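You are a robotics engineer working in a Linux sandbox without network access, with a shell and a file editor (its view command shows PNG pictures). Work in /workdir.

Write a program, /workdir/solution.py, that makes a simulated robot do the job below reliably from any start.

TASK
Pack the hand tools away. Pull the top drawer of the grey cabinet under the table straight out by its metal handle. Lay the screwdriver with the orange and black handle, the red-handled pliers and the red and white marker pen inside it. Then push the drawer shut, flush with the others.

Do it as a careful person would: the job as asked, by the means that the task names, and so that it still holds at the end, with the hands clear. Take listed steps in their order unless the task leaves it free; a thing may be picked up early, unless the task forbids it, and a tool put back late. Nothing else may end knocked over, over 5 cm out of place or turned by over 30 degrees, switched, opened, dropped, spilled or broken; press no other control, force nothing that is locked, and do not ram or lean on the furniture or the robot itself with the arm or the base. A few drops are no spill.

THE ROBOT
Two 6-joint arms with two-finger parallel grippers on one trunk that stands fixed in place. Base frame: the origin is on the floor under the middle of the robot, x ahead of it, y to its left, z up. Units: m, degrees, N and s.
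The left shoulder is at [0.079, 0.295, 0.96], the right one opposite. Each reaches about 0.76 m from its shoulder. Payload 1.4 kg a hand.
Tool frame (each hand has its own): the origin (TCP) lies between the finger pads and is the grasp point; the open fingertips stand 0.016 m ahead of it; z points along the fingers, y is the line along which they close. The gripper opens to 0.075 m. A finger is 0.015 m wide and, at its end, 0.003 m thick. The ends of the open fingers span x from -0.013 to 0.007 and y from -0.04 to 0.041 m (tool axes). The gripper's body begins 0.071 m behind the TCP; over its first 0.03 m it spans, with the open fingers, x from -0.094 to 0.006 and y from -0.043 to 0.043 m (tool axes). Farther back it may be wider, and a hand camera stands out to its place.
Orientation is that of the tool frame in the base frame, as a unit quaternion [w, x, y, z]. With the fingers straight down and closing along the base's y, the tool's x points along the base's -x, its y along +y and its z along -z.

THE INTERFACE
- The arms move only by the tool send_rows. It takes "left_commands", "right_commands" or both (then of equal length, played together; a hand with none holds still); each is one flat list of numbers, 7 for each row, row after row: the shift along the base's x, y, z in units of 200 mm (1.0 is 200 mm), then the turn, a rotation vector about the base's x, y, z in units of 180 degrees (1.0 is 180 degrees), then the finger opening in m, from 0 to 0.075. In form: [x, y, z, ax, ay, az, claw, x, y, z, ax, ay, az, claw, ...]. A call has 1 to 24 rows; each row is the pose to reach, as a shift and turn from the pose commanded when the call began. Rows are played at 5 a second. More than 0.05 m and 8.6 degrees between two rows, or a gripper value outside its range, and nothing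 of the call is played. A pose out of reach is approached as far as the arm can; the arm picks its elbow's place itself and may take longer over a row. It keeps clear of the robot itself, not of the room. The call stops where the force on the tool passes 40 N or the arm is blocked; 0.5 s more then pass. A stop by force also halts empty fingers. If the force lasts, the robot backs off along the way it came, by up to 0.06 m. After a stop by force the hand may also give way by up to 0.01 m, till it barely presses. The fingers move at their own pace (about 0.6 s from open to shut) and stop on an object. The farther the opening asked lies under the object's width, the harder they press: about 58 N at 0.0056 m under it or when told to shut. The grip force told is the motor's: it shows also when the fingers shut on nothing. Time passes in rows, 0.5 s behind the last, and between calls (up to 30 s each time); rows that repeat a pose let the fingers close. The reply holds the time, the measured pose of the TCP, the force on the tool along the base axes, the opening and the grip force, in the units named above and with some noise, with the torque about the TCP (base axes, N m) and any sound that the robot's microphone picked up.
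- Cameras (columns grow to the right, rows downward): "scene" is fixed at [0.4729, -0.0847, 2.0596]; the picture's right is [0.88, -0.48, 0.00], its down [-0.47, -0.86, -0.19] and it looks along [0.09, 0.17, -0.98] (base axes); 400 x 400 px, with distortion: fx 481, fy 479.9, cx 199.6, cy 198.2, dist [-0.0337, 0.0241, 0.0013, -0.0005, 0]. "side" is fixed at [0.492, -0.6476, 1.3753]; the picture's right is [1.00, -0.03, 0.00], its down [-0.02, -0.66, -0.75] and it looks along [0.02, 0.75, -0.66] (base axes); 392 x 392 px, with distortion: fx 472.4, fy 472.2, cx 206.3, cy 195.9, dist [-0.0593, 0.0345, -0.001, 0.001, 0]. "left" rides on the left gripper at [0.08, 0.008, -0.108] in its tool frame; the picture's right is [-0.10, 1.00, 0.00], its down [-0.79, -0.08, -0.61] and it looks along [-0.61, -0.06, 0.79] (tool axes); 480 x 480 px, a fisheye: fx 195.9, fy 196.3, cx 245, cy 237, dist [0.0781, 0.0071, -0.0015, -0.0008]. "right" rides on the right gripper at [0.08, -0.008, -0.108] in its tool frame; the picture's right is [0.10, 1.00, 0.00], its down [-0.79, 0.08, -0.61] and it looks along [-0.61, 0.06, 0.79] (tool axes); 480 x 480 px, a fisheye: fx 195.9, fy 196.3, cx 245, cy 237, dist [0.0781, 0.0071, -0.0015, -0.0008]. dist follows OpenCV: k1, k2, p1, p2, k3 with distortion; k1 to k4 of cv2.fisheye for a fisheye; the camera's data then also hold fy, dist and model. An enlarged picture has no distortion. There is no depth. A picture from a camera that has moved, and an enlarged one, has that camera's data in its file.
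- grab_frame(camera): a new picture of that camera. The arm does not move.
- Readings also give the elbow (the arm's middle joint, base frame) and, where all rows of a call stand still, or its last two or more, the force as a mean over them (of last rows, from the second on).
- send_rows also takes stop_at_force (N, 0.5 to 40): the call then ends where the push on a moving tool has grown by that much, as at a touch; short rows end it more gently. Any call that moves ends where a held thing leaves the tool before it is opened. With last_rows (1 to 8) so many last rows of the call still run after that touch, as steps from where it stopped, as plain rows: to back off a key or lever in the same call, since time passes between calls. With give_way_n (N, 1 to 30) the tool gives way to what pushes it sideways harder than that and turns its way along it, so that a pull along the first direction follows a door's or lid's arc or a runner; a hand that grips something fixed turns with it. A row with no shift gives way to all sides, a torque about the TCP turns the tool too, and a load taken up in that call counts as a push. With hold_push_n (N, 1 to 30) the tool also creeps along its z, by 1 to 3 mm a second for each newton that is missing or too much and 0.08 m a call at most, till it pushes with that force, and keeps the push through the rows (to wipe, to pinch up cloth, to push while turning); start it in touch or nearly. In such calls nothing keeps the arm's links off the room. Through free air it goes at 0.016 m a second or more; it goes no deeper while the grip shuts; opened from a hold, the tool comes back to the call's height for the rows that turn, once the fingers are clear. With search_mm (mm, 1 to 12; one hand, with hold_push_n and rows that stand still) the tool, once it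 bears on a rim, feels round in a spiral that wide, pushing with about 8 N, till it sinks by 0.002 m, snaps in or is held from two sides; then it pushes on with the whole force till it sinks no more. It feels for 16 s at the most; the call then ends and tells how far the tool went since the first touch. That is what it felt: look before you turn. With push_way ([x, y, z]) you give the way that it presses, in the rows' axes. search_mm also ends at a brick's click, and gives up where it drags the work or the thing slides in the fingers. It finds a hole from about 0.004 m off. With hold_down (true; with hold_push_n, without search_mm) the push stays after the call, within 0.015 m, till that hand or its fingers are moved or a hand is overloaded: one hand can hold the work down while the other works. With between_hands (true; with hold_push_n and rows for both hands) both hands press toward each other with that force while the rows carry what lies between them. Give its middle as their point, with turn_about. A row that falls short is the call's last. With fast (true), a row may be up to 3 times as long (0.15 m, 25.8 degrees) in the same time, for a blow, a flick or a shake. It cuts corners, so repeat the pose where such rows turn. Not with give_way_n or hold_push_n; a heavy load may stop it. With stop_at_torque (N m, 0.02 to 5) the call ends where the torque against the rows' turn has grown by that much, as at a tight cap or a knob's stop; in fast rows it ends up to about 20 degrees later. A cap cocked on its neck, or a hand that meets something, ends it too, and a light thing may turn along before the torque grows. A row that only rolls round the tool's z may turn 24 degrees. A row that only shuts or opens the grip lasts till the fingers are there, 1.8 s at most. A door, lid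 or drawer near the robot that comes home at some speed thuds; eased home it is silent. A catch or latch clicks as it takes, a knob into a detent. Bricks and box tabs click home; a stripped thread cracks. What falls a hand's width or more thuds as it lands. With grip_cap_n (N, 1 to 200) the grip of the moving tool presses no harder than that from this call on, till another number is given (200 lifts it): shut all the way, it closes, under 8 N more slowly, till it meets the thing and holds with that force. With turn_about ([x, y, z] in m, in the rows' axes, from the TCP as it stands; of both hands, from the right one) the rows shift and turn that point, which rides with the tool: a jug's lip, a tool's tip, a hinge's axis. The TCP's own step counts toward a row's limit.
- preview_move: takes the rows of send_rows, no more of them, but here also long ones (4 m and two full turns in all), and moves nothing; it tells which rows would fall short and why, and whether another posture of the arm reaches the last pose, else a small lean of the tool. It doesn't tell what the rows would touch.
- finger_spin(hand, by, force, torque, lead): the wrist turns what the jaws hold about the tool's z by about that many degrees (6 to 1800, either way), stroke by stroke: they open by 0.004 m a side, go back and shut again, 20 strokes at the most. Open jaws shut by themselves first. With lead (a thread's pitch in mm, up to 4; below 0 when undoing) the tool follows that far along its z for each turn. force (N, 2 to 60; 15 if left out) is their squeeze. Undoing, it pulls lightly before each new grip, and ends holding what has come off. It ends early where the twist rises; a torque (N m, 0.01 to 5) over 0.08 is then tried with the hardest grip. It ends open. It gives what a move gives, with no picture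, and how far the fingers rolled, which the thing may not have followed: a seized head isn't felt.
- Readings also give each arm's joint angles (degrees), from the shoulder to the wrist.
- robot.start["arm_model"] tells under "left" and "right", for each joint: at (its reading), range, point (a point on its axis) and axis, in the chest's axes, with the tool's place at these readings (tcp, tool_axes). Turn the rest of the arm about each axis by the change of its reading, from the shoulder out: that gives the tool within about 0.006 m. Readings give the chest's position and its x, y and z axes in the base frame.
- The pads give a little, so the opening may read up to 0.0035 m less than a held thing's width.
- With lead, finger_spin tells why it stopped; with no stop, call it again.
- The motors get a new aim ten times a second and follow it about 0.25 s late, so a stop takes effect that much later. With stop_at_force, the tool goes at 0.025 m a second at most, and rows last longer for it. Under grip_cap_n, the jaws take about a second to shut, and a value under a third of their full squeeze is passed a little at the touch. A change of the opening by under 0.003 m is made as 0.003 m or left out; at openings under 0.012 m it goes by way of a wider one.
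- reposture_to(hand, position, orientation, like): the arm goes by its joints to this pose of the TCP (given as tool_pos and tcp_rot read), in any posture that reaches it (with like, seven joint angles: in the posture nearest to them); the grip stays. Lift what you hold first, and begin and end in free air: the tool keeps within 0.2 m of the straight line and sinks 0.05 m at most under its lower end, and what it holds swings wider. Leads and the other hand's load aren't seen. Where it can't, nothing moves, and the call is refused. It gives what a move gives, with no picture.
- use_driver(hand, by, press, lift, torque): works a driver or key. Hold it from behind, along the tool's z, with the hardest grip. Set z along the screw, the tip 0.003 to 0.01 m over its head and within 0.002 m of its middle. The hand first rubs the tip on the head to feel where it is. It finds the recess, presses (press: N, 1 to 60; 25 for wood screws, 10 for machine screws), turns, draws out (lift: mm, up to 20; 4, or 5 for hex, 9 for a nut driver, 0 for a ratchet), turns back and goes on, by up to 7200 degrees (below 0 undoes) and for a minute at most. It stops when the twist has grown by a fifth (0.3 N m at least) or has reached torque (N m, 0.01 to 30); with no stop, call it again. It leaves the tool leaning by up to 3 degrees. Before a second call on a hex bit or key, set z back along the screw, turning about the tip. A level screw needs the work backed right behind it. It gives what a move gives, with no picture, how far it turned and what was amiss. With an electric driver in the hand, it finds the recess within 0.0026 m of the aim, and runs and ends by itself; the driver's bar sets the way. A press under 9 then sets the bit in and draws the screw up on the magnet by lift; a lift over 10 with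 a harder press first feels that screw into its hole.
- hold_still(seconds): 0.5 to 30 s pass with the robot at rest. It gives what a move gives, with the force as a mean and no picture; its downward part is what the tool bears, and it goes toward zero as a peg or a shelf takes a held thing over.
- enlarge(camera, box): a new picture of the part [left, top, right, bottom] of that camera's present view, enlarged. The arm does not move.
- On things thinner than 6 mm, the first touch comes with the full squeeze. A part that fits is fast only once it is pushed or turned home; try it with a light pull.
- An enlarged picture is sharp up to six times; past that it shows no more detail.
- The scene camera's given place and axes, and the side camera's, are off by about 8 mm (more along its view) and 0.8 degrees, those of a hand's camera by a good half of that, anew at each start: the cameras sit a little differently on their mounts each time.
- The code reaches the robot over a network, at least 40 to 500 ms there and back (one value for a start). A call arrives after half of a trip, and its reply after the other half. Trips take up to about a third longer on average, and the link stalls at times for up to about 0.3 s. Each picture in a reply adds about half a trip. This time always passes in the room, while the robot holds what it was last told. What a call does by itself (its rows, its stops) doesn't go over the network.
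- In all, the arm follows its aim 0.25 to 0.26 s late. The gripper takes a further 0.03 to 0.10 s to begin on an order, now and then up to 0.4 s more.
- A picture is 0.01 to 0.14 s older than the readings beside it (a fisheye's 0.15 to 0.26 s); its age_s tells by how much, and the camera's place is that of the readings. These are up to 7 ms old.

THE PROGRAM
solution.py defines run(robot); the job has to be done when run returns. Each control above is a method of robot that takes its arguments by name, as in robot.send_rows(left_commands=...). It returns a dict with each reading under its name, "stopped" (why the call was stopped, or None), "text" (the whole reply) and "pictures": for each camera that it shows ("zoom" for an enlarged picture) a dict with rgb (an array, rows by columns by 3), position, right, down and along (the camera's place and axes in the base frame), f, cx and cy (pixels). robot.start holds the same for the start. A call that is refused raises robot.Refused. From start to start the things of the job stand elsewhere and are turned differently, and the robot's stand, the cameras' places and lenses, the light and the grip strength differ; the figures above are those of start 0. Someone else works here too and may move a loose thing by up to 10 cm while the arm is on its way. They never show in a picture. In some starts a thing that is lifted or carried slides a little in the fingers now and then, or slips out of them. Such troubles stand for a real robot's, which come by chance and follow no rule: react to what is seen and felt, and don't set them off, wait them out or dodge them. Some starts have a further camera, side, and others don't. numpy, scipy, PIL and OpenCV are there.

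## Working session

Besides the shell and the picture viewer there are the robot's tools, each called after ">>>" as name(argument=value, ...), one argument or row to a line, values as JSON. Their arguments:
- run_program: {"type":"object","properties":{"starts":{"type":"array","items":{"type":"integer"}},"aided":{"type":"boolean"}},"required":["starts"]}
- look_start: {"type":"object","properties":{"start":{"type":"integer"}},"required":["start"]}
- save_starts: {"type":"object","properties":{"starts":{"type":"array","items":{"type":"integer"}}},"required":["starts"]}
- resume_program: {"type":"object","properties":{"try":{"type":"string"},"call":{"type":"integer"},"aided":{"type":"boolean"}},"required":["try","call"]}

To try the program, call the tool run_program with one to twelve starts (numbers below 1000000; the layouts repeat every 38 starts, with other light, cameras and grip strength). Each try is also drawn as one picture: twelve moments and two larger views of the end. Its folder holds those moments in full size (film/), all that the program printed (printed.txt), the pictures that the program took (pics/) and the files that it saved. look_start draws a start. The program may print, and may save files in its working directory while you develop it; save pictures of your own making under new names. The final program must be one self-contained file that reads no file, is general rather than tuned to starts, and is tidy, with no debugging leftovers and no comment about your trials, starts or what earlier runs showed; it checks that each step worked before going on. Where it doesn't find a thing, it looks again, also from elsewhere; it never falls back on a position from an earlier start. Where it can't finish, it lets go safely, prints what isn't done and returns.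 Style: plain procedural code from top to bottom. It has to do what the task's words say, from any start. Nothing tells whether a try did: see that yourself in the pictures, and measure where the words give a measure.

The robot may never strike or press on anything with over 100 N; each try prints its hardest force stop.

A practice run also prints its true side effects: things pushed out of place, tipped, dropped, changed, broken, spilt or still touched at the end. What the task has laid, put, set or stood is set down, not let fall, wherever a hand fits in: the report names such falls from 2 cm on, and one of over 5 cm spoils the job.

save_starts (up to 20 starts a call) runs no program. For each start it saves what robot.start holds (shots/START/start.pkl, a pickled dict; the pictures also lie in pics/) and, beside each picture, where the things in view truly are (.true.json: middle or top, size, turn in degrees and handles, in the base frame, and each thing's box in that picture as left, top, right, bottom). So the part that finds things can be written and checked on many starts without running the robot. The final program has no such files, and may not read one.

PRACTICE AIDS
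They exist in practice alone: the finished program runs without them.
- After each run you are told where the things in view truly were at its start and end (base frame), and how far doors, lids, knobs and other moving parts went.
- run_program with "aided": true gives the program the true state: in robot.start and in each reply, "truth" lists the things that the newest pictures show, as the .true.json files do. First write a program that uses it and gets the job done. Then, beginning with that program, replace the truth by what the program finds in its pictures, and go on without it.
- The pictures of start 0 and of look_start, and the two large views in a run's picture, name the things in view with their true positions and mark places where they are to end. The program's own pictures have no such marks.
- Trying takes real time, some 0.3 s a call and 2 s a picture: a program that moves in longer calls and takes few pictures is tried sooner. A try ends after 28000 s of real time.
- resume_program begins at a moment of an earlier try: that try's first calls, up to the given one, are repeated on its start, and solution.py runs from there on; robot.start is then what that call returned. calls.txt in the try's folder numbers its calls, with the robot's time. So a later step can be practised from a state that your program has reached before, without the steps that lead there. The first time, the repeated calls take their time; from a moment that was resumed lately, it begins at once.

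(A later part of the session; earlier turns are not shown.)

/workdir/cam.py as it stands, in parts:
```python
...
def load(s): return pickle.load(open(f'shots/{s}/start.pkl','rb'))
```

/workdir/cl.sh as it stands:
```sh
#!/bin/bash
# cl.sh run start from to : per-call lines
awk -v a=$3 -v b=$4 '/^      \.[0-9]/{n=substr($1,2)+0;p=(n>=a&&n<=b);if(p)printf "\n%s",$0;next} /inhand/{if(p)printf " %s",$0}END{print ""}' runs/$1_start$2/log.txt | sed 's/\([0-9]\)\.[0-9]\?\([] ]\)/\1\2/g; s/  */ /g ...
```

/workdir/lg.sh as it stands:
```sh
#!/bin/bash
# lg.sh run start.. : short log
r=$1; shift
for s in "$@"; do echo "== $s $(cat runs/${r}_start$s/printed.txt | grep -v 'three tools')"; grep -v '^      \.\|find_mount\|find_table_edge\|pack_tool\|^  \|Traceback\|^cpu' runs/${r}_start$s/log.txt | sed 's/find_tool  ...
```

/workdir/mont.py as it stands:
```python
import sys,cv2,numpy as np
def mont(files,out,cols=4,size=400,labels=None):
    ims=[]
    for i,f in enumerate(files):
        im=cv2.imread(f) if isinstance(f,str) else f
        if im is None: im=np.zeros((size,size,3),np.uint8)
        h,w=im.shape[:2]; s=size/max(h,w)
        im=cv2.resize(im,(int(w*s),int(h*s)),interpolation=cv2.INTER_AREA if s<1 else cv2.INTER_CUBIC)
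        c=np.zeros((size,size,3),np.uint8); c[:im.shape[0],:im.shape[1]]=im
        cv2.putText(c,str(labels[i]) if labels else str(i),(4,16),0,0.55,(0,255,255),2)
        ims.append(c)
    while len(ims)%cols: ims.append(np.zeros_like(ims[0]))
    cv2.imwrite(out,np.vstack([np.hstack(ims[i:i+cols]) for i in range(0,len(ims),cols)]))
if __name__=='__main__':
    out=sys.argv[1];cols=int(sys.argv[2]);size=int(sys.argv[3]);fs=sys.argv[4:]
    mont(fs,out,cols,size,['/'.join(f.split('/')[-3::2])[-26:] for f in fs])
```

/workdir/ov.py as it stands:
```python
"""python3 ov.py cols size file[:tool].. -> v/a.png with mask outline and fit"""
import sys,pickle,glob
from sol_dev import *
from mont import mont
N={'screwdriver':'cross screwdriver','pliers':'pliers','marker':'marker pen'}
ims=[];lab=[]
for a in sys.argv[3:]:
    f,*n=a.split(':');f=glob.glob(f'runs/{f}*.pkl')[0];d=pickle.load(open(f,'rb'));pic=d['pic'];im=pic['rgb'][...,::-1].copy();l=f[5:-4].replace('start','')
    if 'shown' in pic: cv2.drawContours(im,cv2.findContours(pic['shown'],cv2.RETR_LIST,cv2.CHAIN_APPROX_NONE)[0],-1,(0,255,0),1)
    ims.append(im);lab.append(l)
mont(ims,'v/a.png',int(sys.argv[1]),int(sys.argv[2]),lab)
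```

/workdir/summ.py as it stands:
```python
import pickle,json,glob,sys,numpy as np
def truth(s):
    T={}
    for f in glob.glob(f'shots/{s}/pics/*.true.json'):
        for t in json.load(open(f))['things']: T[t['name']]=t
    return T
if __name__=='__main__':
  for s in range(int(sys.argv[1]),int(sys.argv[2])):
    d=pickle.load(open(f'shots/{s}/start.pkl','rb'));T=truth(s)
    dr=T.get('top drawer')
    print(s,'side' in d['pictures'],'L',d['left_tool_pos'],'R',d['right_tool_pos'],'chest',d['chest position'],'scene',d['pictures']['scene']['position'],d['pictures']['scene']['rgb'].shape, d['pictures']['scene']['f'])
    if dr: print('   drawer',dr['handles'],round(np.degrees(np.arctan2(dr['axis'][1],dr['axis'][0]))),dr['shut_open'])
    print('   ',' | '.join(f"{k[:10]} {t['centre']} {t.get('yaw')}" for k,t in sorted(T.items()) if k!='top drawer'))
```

>>> run_program(
  starts=[45,60,75,44,48,55,40,49,50,56,61,73],
  aided=true,
)

```text
start 45: the program ran to its end; ended at 81 s after 48 calls; force stops 3, the hardest at 46 N; side effects: none; picture: runs/013_start45/film.png
truly, at the start (base frame, m): top drawer middle [0.55, 0.168, 0.537], slid to 0.0 (shut 0.0, open 0.315); cross screwdriver middle [0.408, 0.282, 0.775], turned 160.0 degrees; pliers middle [0.57, 0.508, 0.768], turned -65.0 degrees; marker pen middle [0.513, 0.118, 0.769], turned -143.0 degrees; parts brush middle [0.523, 0.439, 0.768], turned -37.0 degrees
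truly, at the end (base frame, m): top drawer middle [0.55, 0.168, 0.537], slid to -0.0 (shut 0.0, open 0.315); cross screwdriver middle [0.408, 0.282, 0.775], turned 160.0 degrees; pliers middle [0.57, 0.508, 0.768], turned -65.0 degrees; marker pen middle [0.513, 0.118, 0.769], turned -143.0 degrees; split tyre middle [0.346, 0.651, 0.767], turned -45.0 degrees; scorched armature middle [0.366, 0.623, 0.768], turned -53.0 degrees; parts box middle [0.199, 0.832, 0.77], turned -45.0 degrees; chipped motor magnet middle [0.366, 0.685, 0.768], turned -45.0 degrees; parts tray middle [0.385, 0.64, 0.767], turned -45.0 degrees; motor armature middle [0.394, 0.661, 0.768], turned -25.0 degrees; rear wheelset middle [0.419, 0.625, 0.769], turned -70.0 degrees; gauss meter button middle [0.459, 0.76, 0.787], slid to -0.0 (shut 0.0, open 0.003)
truly, parts that move: top drawer slides from 0 (shut) to 315 (open) mm: 0 at the start, 0 to 0 on the way, -0 at the end; gauss meter button slides from 0 (shut) to 3 (open) mm: -0 at the start, -0 to -0 on the way, -0 at the end; second drawer slides from 0 (shut) to 315 (open) mm: 0 at the start, 0 to 0 on the way, 0 at the end; third drawer slides from 0 (shut) to 315 (open) mm: 0 at the start, 0 to 0 on the way, 0 at the end; fourth drawer slides from 0 (shut) to 315 (open) mm: 0 at the start, 0 to 0 on the way, 0 at the end; fifth drawer slides from 0 (shut) to 315 (open) mm: 0 at the start, 0 to 0 on the way, 0 at the end
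Stopped: the drawer could not be pulled out.
Not done: the screwdriver is not in the drawer; the pliers is not in the drawer; the marker is not in the drawer.

start 60: the program ran to its end; ended at 310 s after 165 calls; force stops 0; side effects: none; picture: runs/013_start60/film.png
truly, at the start (base frame, m): top drawer middle [0.514, 0.204, 0.537], slid to 0.0 (shut 0.0, open 0.315); cross screwdriver middle [0.327, 0.253, 0.775], turned -163.0 degrees; pliers middle [0.58, 0.57, 0.768], turned -128.0 degrees; marker pen middle [0.648, 0.198, 0.769], turned -157.0 degrees; parts brush middle [0.488, 0.474, 0.768], turned -37.0 degrees; sponge middle [0.629, 0.361, 0.776]; scorched armature middle [0.33, 0.658, 0.768], turned -53.0 degrees; rear wheelset middle [0.383, 0.66, 0.769], turned -70.0 degrees; parts tray middle [0.35, 0.675, 0.767], turned -45.0 degrees; split tyre middle [0.311, 0.686, 0.767], turned -45.0 degrees; motor armature middle [0.359, 0.696, 0.768], turned -25.0 degrees
truly, at the end (base frame, m): top drawer middle [0.514, 0.204, 0.537], slid to -0.0 (shut 0.0, open 0.315); cross screwdriver middle [0.526, 0.3, 0.531], turned 45.0 degrees; pliers middle [0.58, 0.249, 0.523], turned -133.0 degrees; marker pen middle [0.525, 0.241, 0.525], turned 61.0 degrees; parts box latch middle [0.138, 0.845, 0.782], turned to 13.0 degrees (shut 0.0, open 110.0); parts tray middle [0.35, 0.675, 0.767], turned -45.0 degrees; rear wheelset middle [0.383, 0.66, 0.769], turned -70.0 degrees; parts box lid middle [0.164, 0.869, 0.786], turned to 6.8 degrees (shut 0.0, open 172.0); parts box middle [0.164, 0.867, 0.77], turned -45.0 degrees; gauss meter button middle [0.423, 0.796, 0.787], slid to -0.0 (shut 0.0, open 0.003); parts brush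 middle [0.488, 0.474, 0.768], turned -37.0 degrees; gauss meter middle [0.438, 0.835, 0.772], turned -45.0 degrees
truly, parts that move: top drawer slides from 0 (shut) to 315 (open) mm: 0 at the start, 0 to 295.7 on the way, -0 at the end; parts box latch turns from 0 (shut) to 110 (open) degrees: 13 at the start, 13 to 13 on the way, 13 at the end; parts box lid turns from 0 (shut) to 172 (open) degrees: 6.8 at the start, 6.8 to 6.8 on the way, 6.8 at the end; gauss meter button slides from 0 (shut) to 3 (open) mm: -0 at the start, -0 to -0 on the way, -0 at the end; second drawer slides from 0 (shut) to 315 (open) mm: 0 at the start, 0 to 0 on the way, 0 at the end; third drawer slides from 0 (shut) to 315 (open) mm: 0 at the start, 0 to 0 on the way, 0 at the end; fourth drawer slides from 0 (shut) to 315 (open) mm: 0 at the start, 0 to 0 on the way, 0 at the end; bench scale tare button slides from 0 (shut) to 2 (open) mm: -0 at the start, -0 to -0 on the way, -0 at the end
The three tools are in the drawer, and it is shut.

start 75: the program ran to its end; ended at 304 s after 137 calls; force stops 0; side effects: none; picture: runs/013_start75/film.png
truly, at the start (base frame, m): top drawer middle [0.515, 0.133, 0.537], slid to 0.0 (shut 0.0, open 0.315); cross screwdriver middle [0.288, 0.3, 0.775], turned -52.0 degrees; pliers middle [0.576, 0.446, 0.768], turned 139.0 degrees; marker pen middle [0.587, 0.025, 0.769], turned 85.0 degrees; parts brush middle [0.488, 0.403, 0.768], turned -37.0 degrees; sponge middle [0.629, 0.29, 0.776]; scorched armature middle [0.33, 0.588, 0.768], turned -53.0 degrees; rear wheelset middle [0.384, 0.589, 0.769], turned -70.0 degrees; parts tray middle [0.35, 0.605, 0.767], turned -45.0 degrees; split tyre middle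 [0.311, 0.615, 0.767], turned -45.0 degrees; motor armature middle [0.359, 0.625, 0.768], turned -25.0 degrees
truly, at the end (base frame, m): top drawer middle [0.515, 0.133, 0.537], slid to -0.0 (shut 0.0, open 0.315); cross screwdriver middle [0.288, 0.3, 0.775], turned -52.0 degrees; pliers middle [0.543, 0.217, 0.523], turned -138.0 degrees; marker pen middle [0.593, 0.195, 0.523], turned -153.0 degrees; parts box latch middle [0.138, 0.774, 0.782], turned to 13.0 degrees (shut 0.0, open 110.0); parts box lid middle [0.164, 0.798, 0.786], turned to 6.8 degrees (shut 0.0, open 172.0); brush holder middle [0.207, 0.766, 0.769], turned -45.0 degrees; slot car chassis middle [0.178, 0.793, 0.771], turned -45.0 degrees; parts box middle [0.164, 0.797, 0.77], turned -45.0 degrees; parts tray middle [0.35, 0.605, 0.767], turned -45.0 degrees; rear wheelset middle [0.384, 0.589, 0.769], turned -70.0 degrees; gauss meter middle [0.438, 0.764, 0.772], turned -45.0 degrees
truly, parts that move: top drawer slides from 0 (shut) to 315 (open) mm: 0 at the start, 0 to 293.1 on the way, -0 at the end; parts box latch turns from 0 (shut) to 110 (open) degrees: 13 at the start, 13 to 13 on the way, 13 at the end; parts box lid turns from 0 (shut) to 172 (open) degrees: 6.8 at the start, 6.8 to 6.8 on the way, 6.8 at the end; gauss meter button slides from 0 (shut) to 3 (open) mm: -0 at the start, -0 to -0 on the way, -0 at the end; second drawer slides from 0 (shut) to 315 (open) mm: 0 at the start, 0 to 0 on the way, 0 at the end; third drawer slides from 0 (shut) to 315 (open) mm: 0 at the start, 0 to 0 on the way, 0 at the end; armature tester button slides from 0 (shut) to 3 (open) mm: -0 at the start, -0 to -0 on the way, -0 at the end; cleaner start button slides from 0 (shut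) to 3 (open) mm: -0 at the start, -0 to -0 on the way, -0 at the end
Trouble: the screwdriver could not be found.
Not done: the screwdriver is not in the drawer.

start 44: the program ran to its end; ended at 383 s after 226 calls; force stops 0; side effects: none; picture: runs/013_start44/film.png
truly, at the start (base frame, m): top drawer middle [0.656, 0.062, 0.537], slid to 0.0 (shut 0.0, open 0.315); cross screwdriver middle [0.402, 0.327, 0.775], turned 30.0 degrees; pliers middle [0.707, 0.38, 0.768], turned 110.0 degrees; marker pen middle [0.602, 0.014, 0.769], turned -139.0 degrees; parts brush middle [0.629, 0.332, 0.768], turned -37.0 degrees; scorched armature middle [0.472, 0.517, 0.768], turned -53.0 degrees; split tyre middle [0.453, 0.544, 0.767], turned -45.0 degrees; rear wheelset middle [0.525, 0.519, 0.769], turned -70.0 degrees; parts tray middle [0.491, 0.534, 0.767], turned -45.0 degrees; motor armature middle [0.5, 0.555, 0.768], turned -25.0 degrees
truly, at the end (base frame, m): top drawer middle [0.656, 0.062, 0.537], slid to 0.0001 (shut 0.0, open 0.315); cross screwdriver middle [0.722, 0.058, 0.523], turned -134.0 degrees; pliers middle [0.682, 0.117, 0.523], turned 57.0 degrees; marker pen middle [0.72, 0.107, 0.524], turned -121.0 degrees; parts tray middle [0.491, 0.534, 0.767], turned -45.0 degrees; motor armature middle [0.5, 0.555, 0.768], turned -25.0 degrees
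truly, parts that move: top drawer slides from 0 (shut) to 315 (open) mm: 0 at the start, 0 to 292 on the way, 0.1 at the end; parts box lid turns from 0 (shut) to 172 (open) degrees: 6.8 at the start, 6.8 to 6.8 on the way, 6.8 at the end; second drawer slides from 0 (shut) to 315 (open) mm: 0 at the start, 0 to 0 on the way, 0 at the end; third drawer slides from 0 (shut) to 315 (open) mm: 0 at the start, 0 to 0 on the way, 0 at the end; armature tester button slides from 0 (shut) to 3 (open) mm: -0 at the start, -0 to -0 on the way, -0 at the end; bench scale tare button slides from 0 (shut) to 2 (open) mm: -0 at the start, -0 to -0 on the way, -0 at the end; cleaner start button slides from 0 (shut) to 3 (open) mm: -0 at the start, -0 to -0 on the way, -0 at the end; parts box latch turns from 0 (shut) to 110 (open) degrees: 13 at the start, 13 to 13 on the way, 13 at the end
The three tools are in the drawer, and it is shut.

start 48: the program ran to its end; ended at 450 s after 240 calls; force stops 0; side effects: none; picture: runs/013_start48/film.png
truly, at the start (base frame, m): top drawer middle [0.656, 0.062, 0.537], slid to 0.0 (shut 0.0, open 0.315); cross screwdriver middle [0.465, 0.138, 0.775], turned 50.0 degrees; pliers middle [0.696, 0.43, 0.768], turned -51.0 degrees; marker pen middle [0.548, 0.062, 0.769], turned 124.0 degrees; parts brush middle [0.629, 0.332, 0.768], turned -37.0 degrees; scorched armature middle [0.472, 0.517, 0.768], turned -53.0 degrees; rear wheelset middle [0.525, 0.519, 0.769], turned -70.0 degrees; split tyre middle [0.453, 0.544, 0.767], turned -45.0 degrees; parts tray middle [0.491, 0.534, 0.767], turned -45.0 degrees; sponge middle [0.771, 0.219, 0.776]
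truly, at the end (base frame, m): top drawer middle [0.656, 0.062, 0.537], slid to -0.0 (shut 0.0, open 0.315); cross screwdriver middle [0.74, 0.079, 0.531], turned 41.0 degrees; pliers middle [0.683, 0.124, 0.523], turned -133.0 degrees; marker pen middle [0.619, 0.016, 0.527], turned -56.0 degrees; parts box lid middle [0.306, 0.727, 0.786], turned to 6.8 degrees (shut 0.0, open 172.0); parts box middle [0.306, 0.726, 0.77], turned -45.0 degrees; speed controller middle [0.113, 0.919, 0.779], turned -45.0 degrees; controller lead middle [0.186, 0.936, 0.765]; parts tray middle [0.491, 0.534, 0.767], turned -45.0 degrees
truly, parts that move: top drawer slides from 0 (shut) to 315 (open) mm: 0 at the start, 0 to 288.5 on the way, -0 at the end; parts box lid turns from 0 (shut) to 172 (open) degrees: 6.8 at the start, 6.8 to 6.8 on the way, 6.8 at the end; second drawer slides from 0 (shut) to 315 (open) mm: 0 at the start, 0 to 0 on the way, 0 at the end; third drawer slides from 0 (shut) to 315 (open) mm: 0 at the start, 0 to 0 on the way, 0 at the end; fourth drawer slides from 0 (shut) to 315 (open) mm: 0 at the start, 0 to 0 on the way, 0 at the end; parts box latch turns from 0 (shut) to 110 (open) degrees: 13 at the start, 13 to 13 on the way, 13 at the end; throttle plunger slides from 0 (shut) to 13 (open) mm: -0 at the start, -0 to -0 on the way, -0 at the end; armature tester button slides from 0 (shut) to 3 (open) mm: -0 at the start, -0 to -0 on the way, -0 at the end
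The three tools are in the drawer, and it is shut.

start 55: the program ran to its end; ended at 407 s after 195 calls; force stops 0; side effects: none; picture: runs/013_start55/film.png
truly, at the start (base frame, m): top drawer middle [0.585, 0.062, 0.537], slid to 0.0 (shut 0.0, open 0.315); cross screwdriver middle [0.275, 0.278, 0.775], turned 44.0 degrees; pliers middle [0.713, 0.374, 0.768], turned -67.0 degrees; marker pen middle [0.638, 0.085, 0.769], turned -175.0 degrees; parts brush middle [0.558, 0.333, 0.768], turned -37.0 degrees; scorched armature middle [0.401, 0.517, 0.768], turned -53.0 degrees; rear wheelset middle [0.454, 0.519, 0.769], turned -70.0 degrees; split tyre middle [0.382, 0.545, 0.767], turned -45.0 degrees
truly, at the end (base frame, m): top drawer middle [0.585, 0.062, 0.537], slid to 0.0001 (shut 0.0, open 0.315); cross screwdriver middle [0.607, 0.132, 0.531], turned 56.0 degrees; pliers middle [0.623, 0.033, 0.524], turned -139.0 degrees; marker pen middle [0.654, 0.148, 0.524], turned -133.0 degrees; parts box latch middle [0.209, 0.704, 0.782], turned to 13.0 degrees (shut 0.0, open 110.0); parts box lid middle [0.235, 0.727, 0.786], turned to 6.8 degrees (shut 0.0, open 172.0); motor end bell middle [0.202, 0.741, 0.773], turned -42.0 degrees; parts box middle [0.235, 0.726, 0.77], turned -45.0 degrees; slot car chassis middle [0.248, 0.722, 0.771], turned -45.0 degrees; brush holder middle [0.277, 0.695, 0.769], turned -45.0 degrees; slot car chassis middle [0.256, 0.729, 0.771], turned -45.0 degrees; slot car chassis middle [0.263, 0.735, 0.771], turned -45.0 degrees; body clip middle [0.284, 0.709, 0.769], turned -45.0 degrees; parts tray middle [0.421, 0.534, 0.767], turned -45.0 degrees; speed controller middle [0.042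, 0.919, 0.779], turned -45.0 degrees; rear wheelset middle [0.454, 0.519, 0.769], turned -70.0 degrees
truly, parts that move: top drawer slides from 0 (shut) to 315 (open) mm: 0 at the start, 0 to 300 on the way, 0.1 at the end; parts box lid turns from 0 (shut) to 172 (open) degrees: 6.8 at the start, 6.8 to 6.8 on the way, 6.8 at the end; gauss meter button slides from 0 (shut) to 3 (open) mm: -0 at the start, -0 to -0 on the way, -0 at the end; parts box latch turns from 0 (shut) to 110 (open) degrees: 13 at the start, 13 to 13 on the way, 13 at the end; second drawer slides from 0 (shut) to 315 (open) mm: 0 at the start, 0 to 0 on the way, 0 at the end; third drawer slides from 0 (shut) to 315 (open) mm: 0 at the start, 0 to 0 on the way, 0 at the end; armature tester button slides from 0 (shut) to 3 (open) mm: -0 at the start, -0 to -0 on the way, -0 at the end; bench scale tare button slides from 0 (shut) to 2 (open) mm: -0 at the start, -0 to -0 on the way, -0 at the end
The three tools are in the drawer, and it is shut.

start 40: the program ran to its end; ended at 305 s after 155 calls; force stops 0; side effects: none; picture: runs/013_start40/film.png
truly, at the start (base frame, m): top drawer middle [0.585, 0.133, 0.537], slid to 0.0 (shut 0.0, open 0.315); cross screwdriver middle [0.451, 0.277, 0.775], turned -38.0 degrees; pliers middle [0.689, 0.5, 0.768], turned 131.0 degrees; marker pen middle [0.622, 0.222, 0.769], turned -21.0 degrees; parts brush middle [0.558, 0.403, 0.768], turned -37.0 degrees; scorched armature middle [0.401, 0.588, 0.768], turned -53.0 degrees; rear wheelset middle [0.454, 0.59, 0.769], turned -70.0 degrees; split tyre middle [0.382, 0.615, 0.767], turned -45.0 degrees; parts tray middle [0.42, 0.605, 0.767], turned -45.0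 degrees; sponge middle [0.7, 0.29, 0.776]; motor armature middle [0.429, 0.626, 0.768], turned -25.0 degrees
truly, at the end (base frame, m): top drawer middle [0.585, 0.133, 0.537], slid to 0.0 (shut 0.0, open 0.315); cross screwdriver middle [0.597, 0.228, 0.531], turned 42.0 degrees; pliers middle [0.651, 0.135, 0.523], turned 50.0 degrees; marker pen middle [0.635, 0.226, 0.526], turned 46.0 degrees; parts box latch middle [0.208, 0.774, 0.782], turned to 13.0 degrees (shut 0.0, open 110.0); parts box lid middle [0.235, 0.798, 0.786], turned to 6.8 degrees (shut 0.0, open 172.0); slot car chassis middle [0.248, 0.793, 0.771], turned -45.0 degrees; parts box middle [0.235, 0.797, 0.77], turned -45.0 degrees; slot car chassis middle [0.256, 0.799, 0.771], turned -45.0 degrees; slot car chassis middle [0.263, 0.806, 0.771], turned -45.0 degrees; parts tray middle [0.42, 0.605, 0.767], turned -45.0 degrees; rear wheelset middle [0.454, 0.59, 0.769], turned -70.0 degrees; gauss meter button middle [0.494, 0.725, 0.787], slid to -0.0 (shut 0.0, open 0.003)
truly, parts that move: top drawer slides from 0 (shut) to 315 (open) mm: 0 at the start, 0 to 292.1 on the way, 0 at the end; gauss meter button slides from 0 (shut) to 3 (open) mm: -0 at the start, -0 to -0 on the way, -0 at the end; parts box latch turns from 0 (shut) to 110 (open) degrees: 13 at the start, 13 to 13 on the way, 13 at the end; parts box lid turns from 0 (shut) to 172 (open) degrees: 6.8 at the start, 6.8 to 6.8 on the way, 6.8 at the end; second drawer slides from 0 (shut) to 315 (open) mm: 0 at the start, 0 to 0 on the way, 0 at the end; third drawer slides from 0 (shut) to 315 (open) mm: 0 at the start, 0 to 0 on the way, 0 at the end; fourth drawer slides from 0 (shut) to 315 (open) mm: 0 at the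 start, 0 to 0 on the way, 0 at the end; armature tester button slides from 0 (shut) to 3 (open) mm: -0 at the start, -0 to -0 on the way, -0 at the end
The three tools are in the drawer, and it is shut.

start 49: the program ran to its end; ended at 470 s after 265 calls; force stops 0; side effects: none; picture: runs/013_start49/film.png
truly, at the start (base frame, m): top drawer middle [0.585, 0.062, 0.537], slid to 0.0 (shut 0.0, open 0.315); cross screwdriver middle [0.32, 0.331, 0.775], turned 114.0 degrees; pliers middle [0.728, 0.398, 0.768], turned -43.0 degrees; marker pen middle [0.649, 0.113, 0.769], turned 105.0 degrees; parts brush middle [0.559, 0.332, 0.768], turned -37.0 degrees; scorched armature middle [0.401, 0.517, 0.768], turned -53.0 degrees; rear wheelset middle [0.454, 0.519, 0.769], turned -70.0 degrees; parts tray middle [0.421, 0.534, 0.767], turned -45.0 degrees; split tyre middle [0.382, 0.544, 0.767], turned -45.0 degrees; sponge middle [0.7, 0.219, 0.776]; motor armature middle [0.43, 0.555, 0.768], turned -25.0 degrees; chipped motor magnet middle [0.402, 0.578, 0.768], turned -45.0 degrees; cleaning rag middle [0.611, 0.085, 0.623], its own corners [[0.452, 0.077, 0.623], [0.613, -0.07, 0.624], [0.762, 0.091, 0.623], [0.601, 0.238, 0.624]], 100% lying open; armature tester button middle [0.595, 0.553, 0.787], slid to -0.0 (shut 0.0, open 0.003)
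truly, at the end (base frame, m): top drawer middle [0.585, 0.062, 0.537], slid to -0.0 (shut 0.0, open 0.315); cross screwdriver middle [0.605, 0.123, 0.531], turned 55.0 degrees; pliers middle [0.68, 0.101, 0.523], turned 52.0 degrees; marker pen middle [0.666, 0.146, 0.525], turned 47.0 degrees; parts box latch middle [0.209, 0.704, 0.782], turned to 13.0 degrees (shut 0.0, open 110.0); parts box lid middle [0.235, 0.727, 0.786], turned to 6.8 degrees (shut 0.0, open 172.0); parts box middle [0.235, 0.726, 0.77], turned -45.0 degrees; slot car chassis middle [0.248, 0.722, 0.771], turned -45.0 degrees; throttle plunger middle [0.037, 0.914, 0.81], slid to -0.0 (shut 0.0, open 0.013); speed controller middle [0.042, 0.919, 0.779], turned -45.0 degrees; controller lead middle [0.115, 0.936, 0.765]; parts tray middle [0.421, 0.534, 0.767], turned -45.0 degrees; rear wheelset middle [0.454, 0.519, 0.769], turned -70.0 degrees; gauss meter button middle [0.494, 0.654, 0.787], slid to -0.0 (shut 0.0, open 0.003)
truly, parts that move: top drawer slides from 0 (shut) to 315 (open) mm: 0 at the start, 0 to 299.8 on the way, -0 at the end; armature tester button slides from 0 (shut) to 3 (open) mm: -0 at the start, -0 to -0 on the way, -0 at the end; parts box latch turns from 0 (shut) to 110 (open) degrees: 13 at the start, 13 to 13 on the way, 13 at the end; parts box lid turns from 0 (shut) to 172 (open) degrees: 6.8 at the start, 6.8 to 6.8 on the way, 6.8 at the end; throttle plunger slides from 0 (shut) to 13 (open) mm: -0 at the start, -0 to -0 on the way, -0 at the end; second drawer slides from 0 (shut) to 315 (open) mm: 0 at the start, 0 to 0 on the way, 0 at the end; third drawer slides from 0 (shut) to 315 (open) mm: 0 at the start, 0 to 0 on the way, 0 at the end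; fourth drawer slides from 0 (shut) to 315 (open) mm: 0 at the start, 0 to 0 on the way, 0 at the end
The three tools are in the drawer, and it is shut.

start 50: the program ran to its end; ended at 361 s after 184 calls; force stops 0; side effects: none; picture: runs/013_start50/film.png
truly, at the start (base frame, m): top drawer middle [0.585, 0.062, 0.537], slid to 0.0 (shut 0.0, open 0.315); cross screwdriver middle [0.416, 0.238, 0.775], turned -126.0 degrees; pliers middle [0.686, 0.392, 0.768], turned 147.0 degrees; marker pen middle [0.499, -0.005, 0.769], turned 11.0 degrees; parts brush middle [0.559, 0.332, 0.768], turned -37.0 degrees; scorched armature middle [0.401, 0.517, 0.768], turned -53.0 degrees; sponge middle [0.7, 0.219, 0.776]
truly, at the end (base frame, m): top drawer middle [0.585, 0.062, 0.537], slid to 0.0001 (shut 0.0, open 0.315); cross screwdriver middle [0.632, 0.145, 0.531], turned 43.0 degrees; pliers middle [0.663, 0.073, 0.523], turned 60.0 degrees; marker pen middle [0.549, 0.113, 0.525], turned -111.0 degrees; parts box lid middle [0.235, 0.727, 0.786], turned to 6.8 degrees (shut 0.0, open 172.0); parts box middle [0.235, 0.726, 0.77], turned -45.0 degrees; parts tray middle [0.421, 0.534, 0.767], turned -45.0 degrees; rear wheelset middle [0.454, 0.519, 0.769], turned -70.0 degrees; gauss meter button middle [0.494, 0.654, 0.787], slid to -0.0 (shut 0.0, open 0.003); gauss meter middle [0.509, 0.693, 0.772], turned -45.0 degrees
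truly, parts that move: top drawer slides from 0 (shut) to 315 (open) mm: 0 at the start, 0 to 302.2 on the way, 0.1 at the end; parts box lid turns from 0 (shut) to 172 (open) degrees: 6.8 at the start, 6.8 to 6.8 on the way, 6.8 at the end; second drawer slides from 0 (shut) to 315 (open) mm: 0 at the start, 0 to 0 on the way, 0 at the end; third drawer slides from 0 (shut) to 315 (open) mm: 0 at the start, 0 to 0 on the way, 0 at the end; armature tester button slides from 0 (shut) to 3 (open) mm: -0 at the start, -0 to -0 on the way, -0 at the end; gauss meter button slides from 0 (shut) to 3 (open) mm: -0 at the start, -0 to -0 on the way, -0 at the end; cleaner start button slides from 0 (shut) to 3 (open) mm: -0 at the start, -0 to -0 on the way, -0 at the end; bench scale tare button slides from 0 (shut) to 2 (open) mm: -0 at the start, -0 to -0 on the way, -0 at the end
The three tools are in the drawer, and it is shut.

start 56: the program ran to its end; ended at 302 s after 157 calls; force stops 0; side effects: none; picture: runs/013_start56/film.png
truly, at the start (base frame, m): top drawer middle [0.585, 0.133, 0.537], slid to 0.0 (shut 0.0, open 0.315); cross screwdriver middle [0.368, 0.289, 0.775], turned -124.0 degrees; pliers middle [0.684, 0.521, 0.768], turned -34.0 degrees; marker pen middle [0.7, 0.144, 0.769], turned 113.0 degrees; parts brush middle [0.559, 0.403, 0.768], turned -37.0 degrees
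truly, at the end (base frame, m): top drawer middle [0.585, 0.133, 0.537], slid to -0.0 (shut 0.0, open 0.315); cross screwdriver middle [0.599, 0.21, 0.531], turned 39.0 degrees; pliers middle [0.636, 0.113, 0.523], turned -126.0 degrees; marker pen middle [0.602, 0.145, 0.524], turned 60.0 degrees; parts box lid middle [0.235, 0.798, 0.786], turned to 6.8 degrees (shut 0.0, open 172.0); slot car chassis middle [0.248, 0.793, 0.771], turned -45.0 degrees; parts box middle [0.235, 0.797, 0.77], turned -45.0 degrees; scorched armature middle [0.401, 0.588, 0.768], turned -53.0 degrees; parts tray middle [0.421, 0.605, 0.767], turned -45.0 degrees; rear wheelset middle [0.454, 0.589, 0.769], turned -70.0 degrees; gauss meter button middle [0.494, 0.725, 0.787], slid to -0.0 (shut 0.0, open 0.003)
truly, parts that move: top drawer slides from 0 (shut) to 315 (open) mm: 0 at the start, 0 to 291.3 on the way, -0 at the end; parts box lid turns from 0 (shut) to 172 (open) degrees: 6.8 at the start, 6.8 to 6.8 on the way, 6.8 at the end; gauss meter button slides from 0 (shut) to 3 (open) mm: -0 at the start, -0 to -0 on the way, -0 at the end; second drawer slides from 0 (shut) to 315 (open) mm: 0 at the start, 0 to 0 on the way, 0 at the end; third drawer slides from 0 (shut) to 315 (open) mm: 0 at the start, 0 to 0 on the way, 0 at the end; fourth drawer slides from 0 (shut) to 315 (open) mm: 0 at the start, 0 to 0 on the way, 0 at the end; armature tester button slides from 0 (shut) to 3 (open) mm: -0 at the start, -0 to -0 on the way, -0 at the end; cleaner start button slides from 0 (shut) to 3 (open) mm: -0 at the start, -0 to -0 on the way, -0 at the end
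The three tools are in the drawer, and it is shut.

start 61: the program ran to its end; ended at 384 s after 195 calls; force stops 0; side effects: none; picture: runs/013_start61/film.png
truly, at the start (base frame, m): top drawer middle [0.585, 0.062, 0.537], slid to 0.0 (shut 0.0, open 0.315); cross screwdriver middle [0.457, 0.243, 0.775], turned -11.0 degrees; pliers middle [0.656, 0.422, 0.768], turned -26.0 degrees; marker pen middle [0.655, -0.016, 0.769], turned 106.0 degrees; parts brush middle [0.559, 0.332, 0.768], turned -37.0 degrees; scorched armature middle [0.401, 0.517, 0.768], turned -53.0 degrees; sponge middle [0.7, 0.219, 0.776]; rear wheelset middle [0.454, 0.519, 0.769], turned -70.0 degrees; parts tray middle [0.421, 0.534, 0.767], turned -45.0 degrees; split tyre middle [0.382, 0.544, 0.767], turned -45.0 degrees; motor armature middle [0.43, 0.555, 0.768], turned -25.0 degrees; cleaning rag middle [0.611, 0.085, 0.623], its own corners [[0.452, 0.077, 0.623], [0.613, -0.07, 0.624], [0.762, 0.091, 0.623], [0.601, 0.238, 0.624]], 100% lying open; chipped motor magnet middle [0.402, 0.578, 0.768], turned -45.0 degrees
truly, at the end (base frame, m): top drawer middle [0.585, 0.062, 0.537], slid to 0.0001 (shut 0.0, open 0.315); cross screwdriver middle [0.624, 0.131, 0.531], turned 32.0 degrees; pliers middle [0.617, 0.028, 0.524], turned -111.0 degrees; marker pen middle [0.691, 0.133, 0.524], turned -133.0 degrees; parts box latch middle [0.209, 0.704, 0.782], turned to 13.0 degrees (shut 0.0, open 110.0); parts box lid middle [0.235, 0.727, 0.786], turned to 6.8 degrees (shut 0.0, open 172.0); parts box middle [0.235, 0.726, 0.77], turned -45.0 degrees; slot car chassis middle [0.248, 0.722, 0.771], turned -45.0 degrees; parts tray middle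 [0.421, 0.534, 0.767], turned -45.0 degrees; controller lead middle [0.115, 0.936, 0.765]; rear wheelset middle [0.454, 0.519, 0.769], turned -70.0 degrees
truly, parts that move: top drawer slides from 0 (shut) to 315 (open) mm: 0 at the start, 0 to 298.2 on the way, 0.1 at the end; parts box latch turns from 0 (shut) to 110 (open) degrees: 13 at the start, 13 to 13 on the way, 13 at the end; parts box lid turns from 0 (shut) to 172 (open) degrees: 6.8 at the start, 6.8 to 6.8 on the way, 6.8 at the end; gauss meter button slides from 0 (shut) to 3 (open) mm: -0 at the start, -0 to -0 on the way, -0 at the end; second drawer slides from 0 (shut) to 315 (open) mm: 0 at the start, 0 to 0 on the way, 0 at the end; third drawer slides from 0 (shut) to 315 (open) mm: 0 at the start, 0 to 0 on the way, 0 at the end; fourth drawer slides from 0 (shut) to 315 (open) mm: 0 at the start, 0 to 0 on the way, 0 at the end; armature tester button slides from 0 (shut) to 3 (open) mm: -0 at the start, -0 to -0 on the way, -0 at the end
The three tools are in the drawer, and it is shut.

start 73: the program ran to its end; ended at 317 s after 159 calls; force stops 0; side effects: none; picture: runs/013_start73/film.png
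truly, at the start (base frame, m): top drawer middle [0.585, 0.062, 0.537], slid to 0.0 (shut 0.0, open 0.315); cross screwdriver middle [0.441, 0.242, 0.775], turned 142.0 degrees; pliers middle [0.672, 0.406, 0.768], turned 62.0 degrees; marker pen middle [0.477, 0.038, 0.769], turned -180.0 degrees; parts brush middle [0.558, 0.333, 0.768], turned -37.0 degrees; scorched armature middle [0.401, 0.517, 0.768], turned -53.0 degrees
truly, at the end (base frame, m): top drawer middle [0.585, 0.062, 0.537], slid to -0.0 (shut 0.0, open 0.315); cross screwdriver middle [0.621, 0.14, 0.531], turned 66.0 degrees; pliers middle [0.702, 0.083, 0.523], turned 51.0 degrees; marker pen middle [0.664, 0.162, 0.524], turned -122.0 degrees; parts box lid middle [0.235, 0.727, 0.786], turned to 6.8 degrees (shut 0.0, open 172.0); chipped motor magnet middle [0.401, 0.579, 0.768], turned -45.0 degrees; parts tray middle [0.421, 0.534, 0.767], turned -45.0 degrees; motor armature middle [0.429, 0.555, 0.768], turned -25.0 degrees; rear wheelset middle [0.454, 0.519, 0.769], turned -70.0 degrees; gauss meter button middle [0.494, 0.654, 0.787], slid to -0.0 (shut 0.0, open 0.003)
truly, parts that move: top drawer slides from 0 (shut) to 315 (open) mm: 0 at the start, 0 to 307.9 on the way, -0 at the end; parts box lid turns from 0 (shut) to 172 (open) degrees: 6.8 at the start, 6.8 to 6.8 on the way, 6.8 at the end; second drawer slides from 0 (shut) to 315 (open) mm: 0 at the start, 0 to 0 on the way, 0 at the end; third drawer slides from 0 (shut) to 315 (open) mm: 0 at the start, 0 to 0 on the way, 0 at the end; fourth drawer slides from 0 (shut) to 315 (open) mm: 0 at the start, 0 to 0 on the way, 0 at the end; armature tester button slides from 0 (shut) to 3 (open) mm: -0 at the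 start, -0 to -0 on the way, -0 at the end; cleaner start button slides from 0 (shut) to 3 (open) mm: -0 at the start, -0 to -0 on the way, -0 at the end; bench scale tare button slides from 0 (shut) to 2 (open) mm: -0 at the start, -0 to -0 on the way, -0 at the end
The three tools are in the drawer, and it is shut.
```

```bash
cd /workdir && ./lg.sh 013 45 75; ./cl.sh 013 45 4 30; python3 ov.py 4 400 013_start45/p006 013_start45/p009 $(ls runs/013_start45/p*right.pkl | sed -n '3,4p' | sed 's/runs\///;s/_right.pkl//')
```

```text
== 45 Stopped: the drawer could not be pulled out.
Not done: the screwdriver is not in the drawer; the pliers is not in the drawer; the marker is not in the drawer.

6 cab ( .705) <-.014,-.009,.011,0>
9 cab ( .615) <-.006,-.015,-.003,0>
!! 10 <module>/run/run/open_drawer/settle/reach stopped in row 4 (R hand): the force on the tool passed its limit 
!! 13 run/run/open_drawer/settle/nudge/reach stopped in row 1 (R hand): the force on the tool passed its limit 
19 cab ( .692) <-.009,-.023,-.018,0>
29 cab ( .667) <-.010,-.024,-.014,0>
!! 35 <module>/run/run/open_drawer/set_fingers/reach stopped in row 6 (R hand): the arm was blocked (hand on something 
39 cab ( .692) <-.010,-.024,-.016,0>
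!! 40 <module>/run/run/open_drawer/settle/reach stopped in row 5 (R hand): the force on the tool passed its limit 
== 75 Trouble: the screwdriver could not be found.
Not done: the screwdriver is not in the drawer.

6 cab ( .833) <-.004,.005,-.000,-3>
9 cab ( .853) <.001,-.002,.001,-3>
16 open_drawer None .277 true .2931
18 scr .32 s <.058,-.138,-.015,116>
19 scr .30 s <.005,-.006,-.015,-0>
22 scr .28 l <-.243,.596,-.015,133>
25 scr .28 l <.273,.249,-.015,-3>
28 scr .34 l <.168,.479,-.015,-166>
32 scr .27 rD <.404,-.061,-.259,100>
35 scr .28 rD <.408,-.097,-.259,97>
37 pli .13 sp-.00 s <.168,.263,-.008,-71>
38 pli .56 sp-.05 s <-.006,.017,-.008,-3> [L 180 0 0 20 .5 <.060,-.030,-0>] 
41 pli .80 sp-.00 l <.004,.014,-.008,1> [L 180 0 0 20 .4 <.060,-.030,-0>] 
44 pli .77 sp-.05 l <.007,.009,-.008,0> fd -.001 pick True fd .001 
73 lay True TRUE<.055,-.040,.523,-3>t1
78 pli .73 sp-.02 rD <-.001,-.007,-.007,-2>
80 mar .24 s <.218,.356,-.009,-28>
81 mar .67 s <-.003,.001,-.009,-0> [L 180 4 10 30 1.6 <.040,.020,-15>] 
85 mar .84 l <.010,.008,-.009,-1> [L 180 4 10 30 1.4 <.040,.020,-15>] 
88 mar .80 l <.019,.003,-.009,-0> fd .002 pick True fd .002 
## moved 117 marker pen [-5. 9. -2.] .0
118 lay True TRUE<.035,.011,.523,-18>t54
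123 mar .71 rD <.005,-.010,-.007,-3>
IN <-.116,-.279,.775,83>t0 <.055,-.040,.523,-3>t1 <.035,.011,.523,-18>t54 <.171,-.000,.518,100>t0 .293
!! 132 run/shut_drawer/push_home/nudge/reach {'heard': 'click'}
135 push_home True (-.032 .067 .568)
136 shut_drawer True 

 .4 r18 [406 -140 631] lag [3 -0 1] rot [-0 -0 0] F [0 -0 2] gap 0.0749 0 [12 60 124 -30 75 60]
 .7 r7 [418 47 592] lag [2 0 1] rot [-0 0 0] F [-0 -0 -0] gap 0.0448 0 [37 83 103 -57 83 84]
 .10 r5 [419 50 587] lag [-11 -21 38] rot [2 1 2] F [0 -1 -1] gap 0.0452 0 [35 85 100 -57 78 84]
 .11 r1 [420 50 586] lag [-4 -5 4] rot [-0 0 0] F [-8 -10 14] gap 0.0448 0 [35 85 99 -56 77 84]
 .12 r1 [420 50 583] lag [-9 -10 6] rot [0 3 1] F [-14 -21 28] gap 0.0448 0 [34 86 98 -52 74 84]
 .13 r1 [414 50 582] lag [-20 -14 10] rot [1 4 3] F [0 -1 -0] gap 0.0448 0 [34 86 97 -52 72 84]
 .14 r6 [420 49 582] lag [5 -1 -0] rot [-0 -0 -1] F [-1 -0 0] gap 0 39 [34 86 97 -52 73 84]
 .15 r6 [417 46 579] lag [3 -3 -3] rot [-1 -0 -1] F [-0 -0 0] gap 0.0399 0 [34 86 97 -51 73 84]
 .16 r4 [398 18 604] lag [2 -2 -6] rot [-1 -0 -1] F [1 2 -5] gap 0.0399 0 [32 80 110 -57 72 83]
 .17 r2 [405 35 588] lag [7 -2 2] rot [-0 -1 -1] F [0 -3 5] gap 0.0448 0 [37 84 107 -63 86 85]
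 .20 r7 [429 69 528] lag [0 -10 -6] rot [-2 0 -1] F [-4 -7 7] gap 0.0448 0 [39 97 84 -51 87 86]
 .21 r1 [428 70 527] lag [1 -14 -11] rot [-2 0 -1] F [-0 -3 0] gap 0.0448 0 [40 97 84 -51 88 86]
 .22 r1 [427 72 526] lag [0 -17 -17] rot [-2 0 -2] F [1 -2 -5] gap 0.0448 0 [40 97 84 -50 89 87]
 .23 r1 [427 72 526] lag [-0 -22 -22] rot [-3 1 -2] F [1 -4 -4] gap 0.0448 0 [40 96 84 -49 89 87]
 .24 r6 [428 84 538] lag [0 -10 -11] rot [-2 -0 -1] F [-1 -1 -1] gap 0 19 [41 95 84 -50 89 87]
 .25 r6 [421 77 528] lag [-6 -17 -20] rot [-4 1 -1] F [-1 -3 0] gap 0.0395 0 [41 95 84 -48 89 87]
 .26 r4 [405 65 569] lag [2 -3 -7] rot [-1 -0 -1] F [1 1 -4] gap 0.0399 0 [41 88 99 -58 89 87]
 .27 r2 [388 34 573] lag [1 -3 -7] rot [-1 -0 -1] F [0 2 -5] gap 0.0448 0 [39 86 108 -65 87 86]
 .30 r7 [426 70 530] lag [-1 -11 -8] rot [-2 0 -1] F [-3 -6 6] gap 0.0448 0 [40 96 85 -51 87 86]
```

View /workdir/v/a.png

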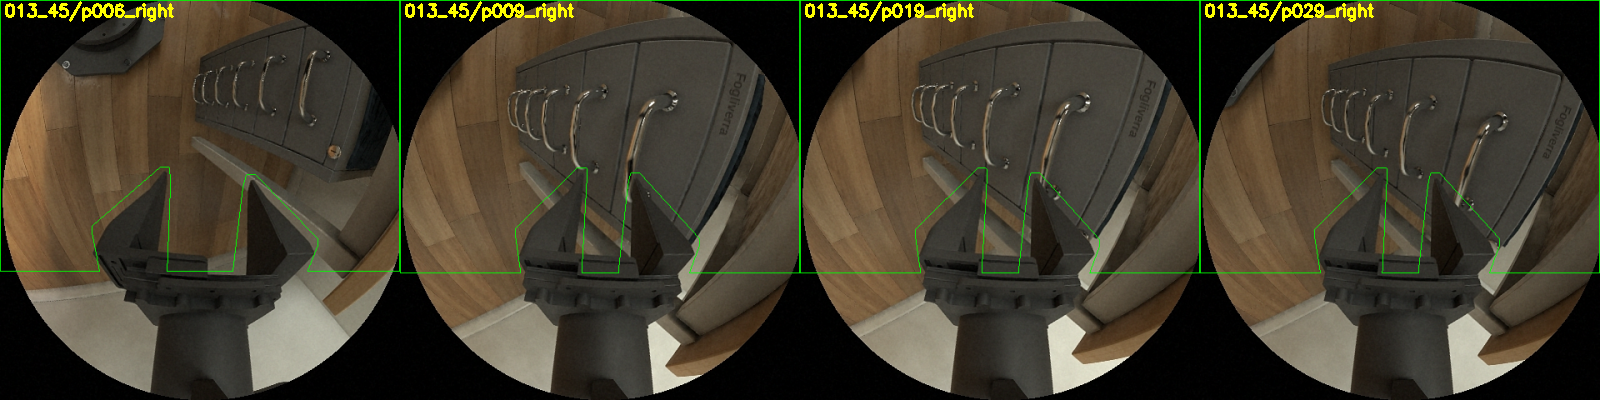

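```bash
cd /workdir && grep -E '^ *(10|13|35|40)[^0-9]' runs/013_start45/calls.txt | cut -c1-400; ls runs/013_start45/film; cat t19.py; grep find_mount runs/013_start45/log.txt; python3 t19.py 013 45 7 12 20 24;  python3 - <<'E'
import glob,cv2,pickle
from mont import mont
F=sorted(glob.glob('runs/013_start45/film/*.png'))
mont([cv2.imread(f) for f in (F[2],F[3],F[5])],'v/a.png',3,530,[F[2],F[3],F[5]])
d=pickle.load(open('runs/013_start45/p009_right.pkl','rb'));print(d['truth']['top drawer'])
E
```

```text
10 19.9 s send_rows
13 22.3 s send_rows
35 58.3 s send_rows
40 63.8 s send_rows
00_0s.png
01_8s.png
02_14s.png
03_20s.png
04_26s.png
05_32s.png
06_47s.png
07_56s.png
08_61s.png
09_66s.png
10_80s.png
11_81s.png
import sys,re,pickle,glob
from sol_dev import *
from summ import truth
run,s=sys.argv[1:3];H=truth(int(s)%38)['top drawer']['handles'][0];cab=pose_of(H[0],H[1],0,-135)
L=open(f'runs/{run}_start{s}/log.txt').read()
for n in sys.argv[3:]:
    m=re.search(rf'^      \.{n} (\w).*\[([-\d ]+)\]$',L,re.M);h={'l':'left','r':'right'}[m[1]];q=np.array(m[2].split(),float)
    tcp=np.array(re.search(r'\[([-\d. ]+)\]',m[0])[1].split(),float)/1000
    c=[(np.linalg.norm(pose_at(h,qq)[:3,3]-tcp),tuple(qq)) for a in(1,-1) for b in(1,-1) for d in(1,-1) for qq in [np.array([a*q[0],q[1],q[2],q[3],b*(q[4]-90),d*q[5]])]]
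    e,q=min(c);M,r=body_balls(h,np.array(q),.018);C=moved(np.linalg.inv(cab),M)
    t=box_distance(C,furniture_boxes(.29))-r;b=box_distance(M,ROBOT_BOXES)-r
    print(n,round(e,3),np.round(q),'furn',(t[12:]*1000).round().astype(int),'robot',(b[20:]*1000).round().astype(int))
6 find_mount ((-0.004 -0.003 -0.002) 0.553) 
9 find_mount ((-0.003 -0.003 -0.003) 0.329) 
19 find_mount ((-0.004 -0.003 -0.003) 0.312) 
29 find_mount ((-0.004 -0.003 -0.001) 0.310) 
39 find_mount ((-0.004 -0.003 0.001) 0.298) 
7 0.002 [ 37.  83. 103. -57.   7.  84.] furn [ 23  65  83  66  68  91  81  59 291 226 189 161 248 192 166 157 112  64] robot [109  81  88  93 144 112 107 103 102 178]
12 0.009 [ 34.  86.  98. -52.  16.  84.] furn [  3  43  71  77  46  68  85  60 282 217 181 149 239 184 158 150 101  58] robot [108  93 102 109 149 126 122 119 123 201]
20 0.003 [ 39.  97.  84. -51.   3.  86.] furn [ 17  21  20  64  43  53  35  -6 248 188 150 104 202 153 136 107  62  55] robot [ 70  80  91 107 115 111 110 116 136 203]
24 0.003 [ 41.  95.  84. -50.   1.  87.] furn [ 29  39  33  52  58  71  29   5 252 188 154 116 208 153 131 121  77  39] robot [ 69  77  89 102 111 106 107 111 130 195]
{'name': 'top drawer', 'centre': [0.55, 0.168, 0.537], 'handles': [[0.438, 0.057, 0.552]], 'moves': 'slides', 'axis': [-0.71, -0.71, 0.0], 'now': 0.0, 'shut_open': [0.0, 0.315]}
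```

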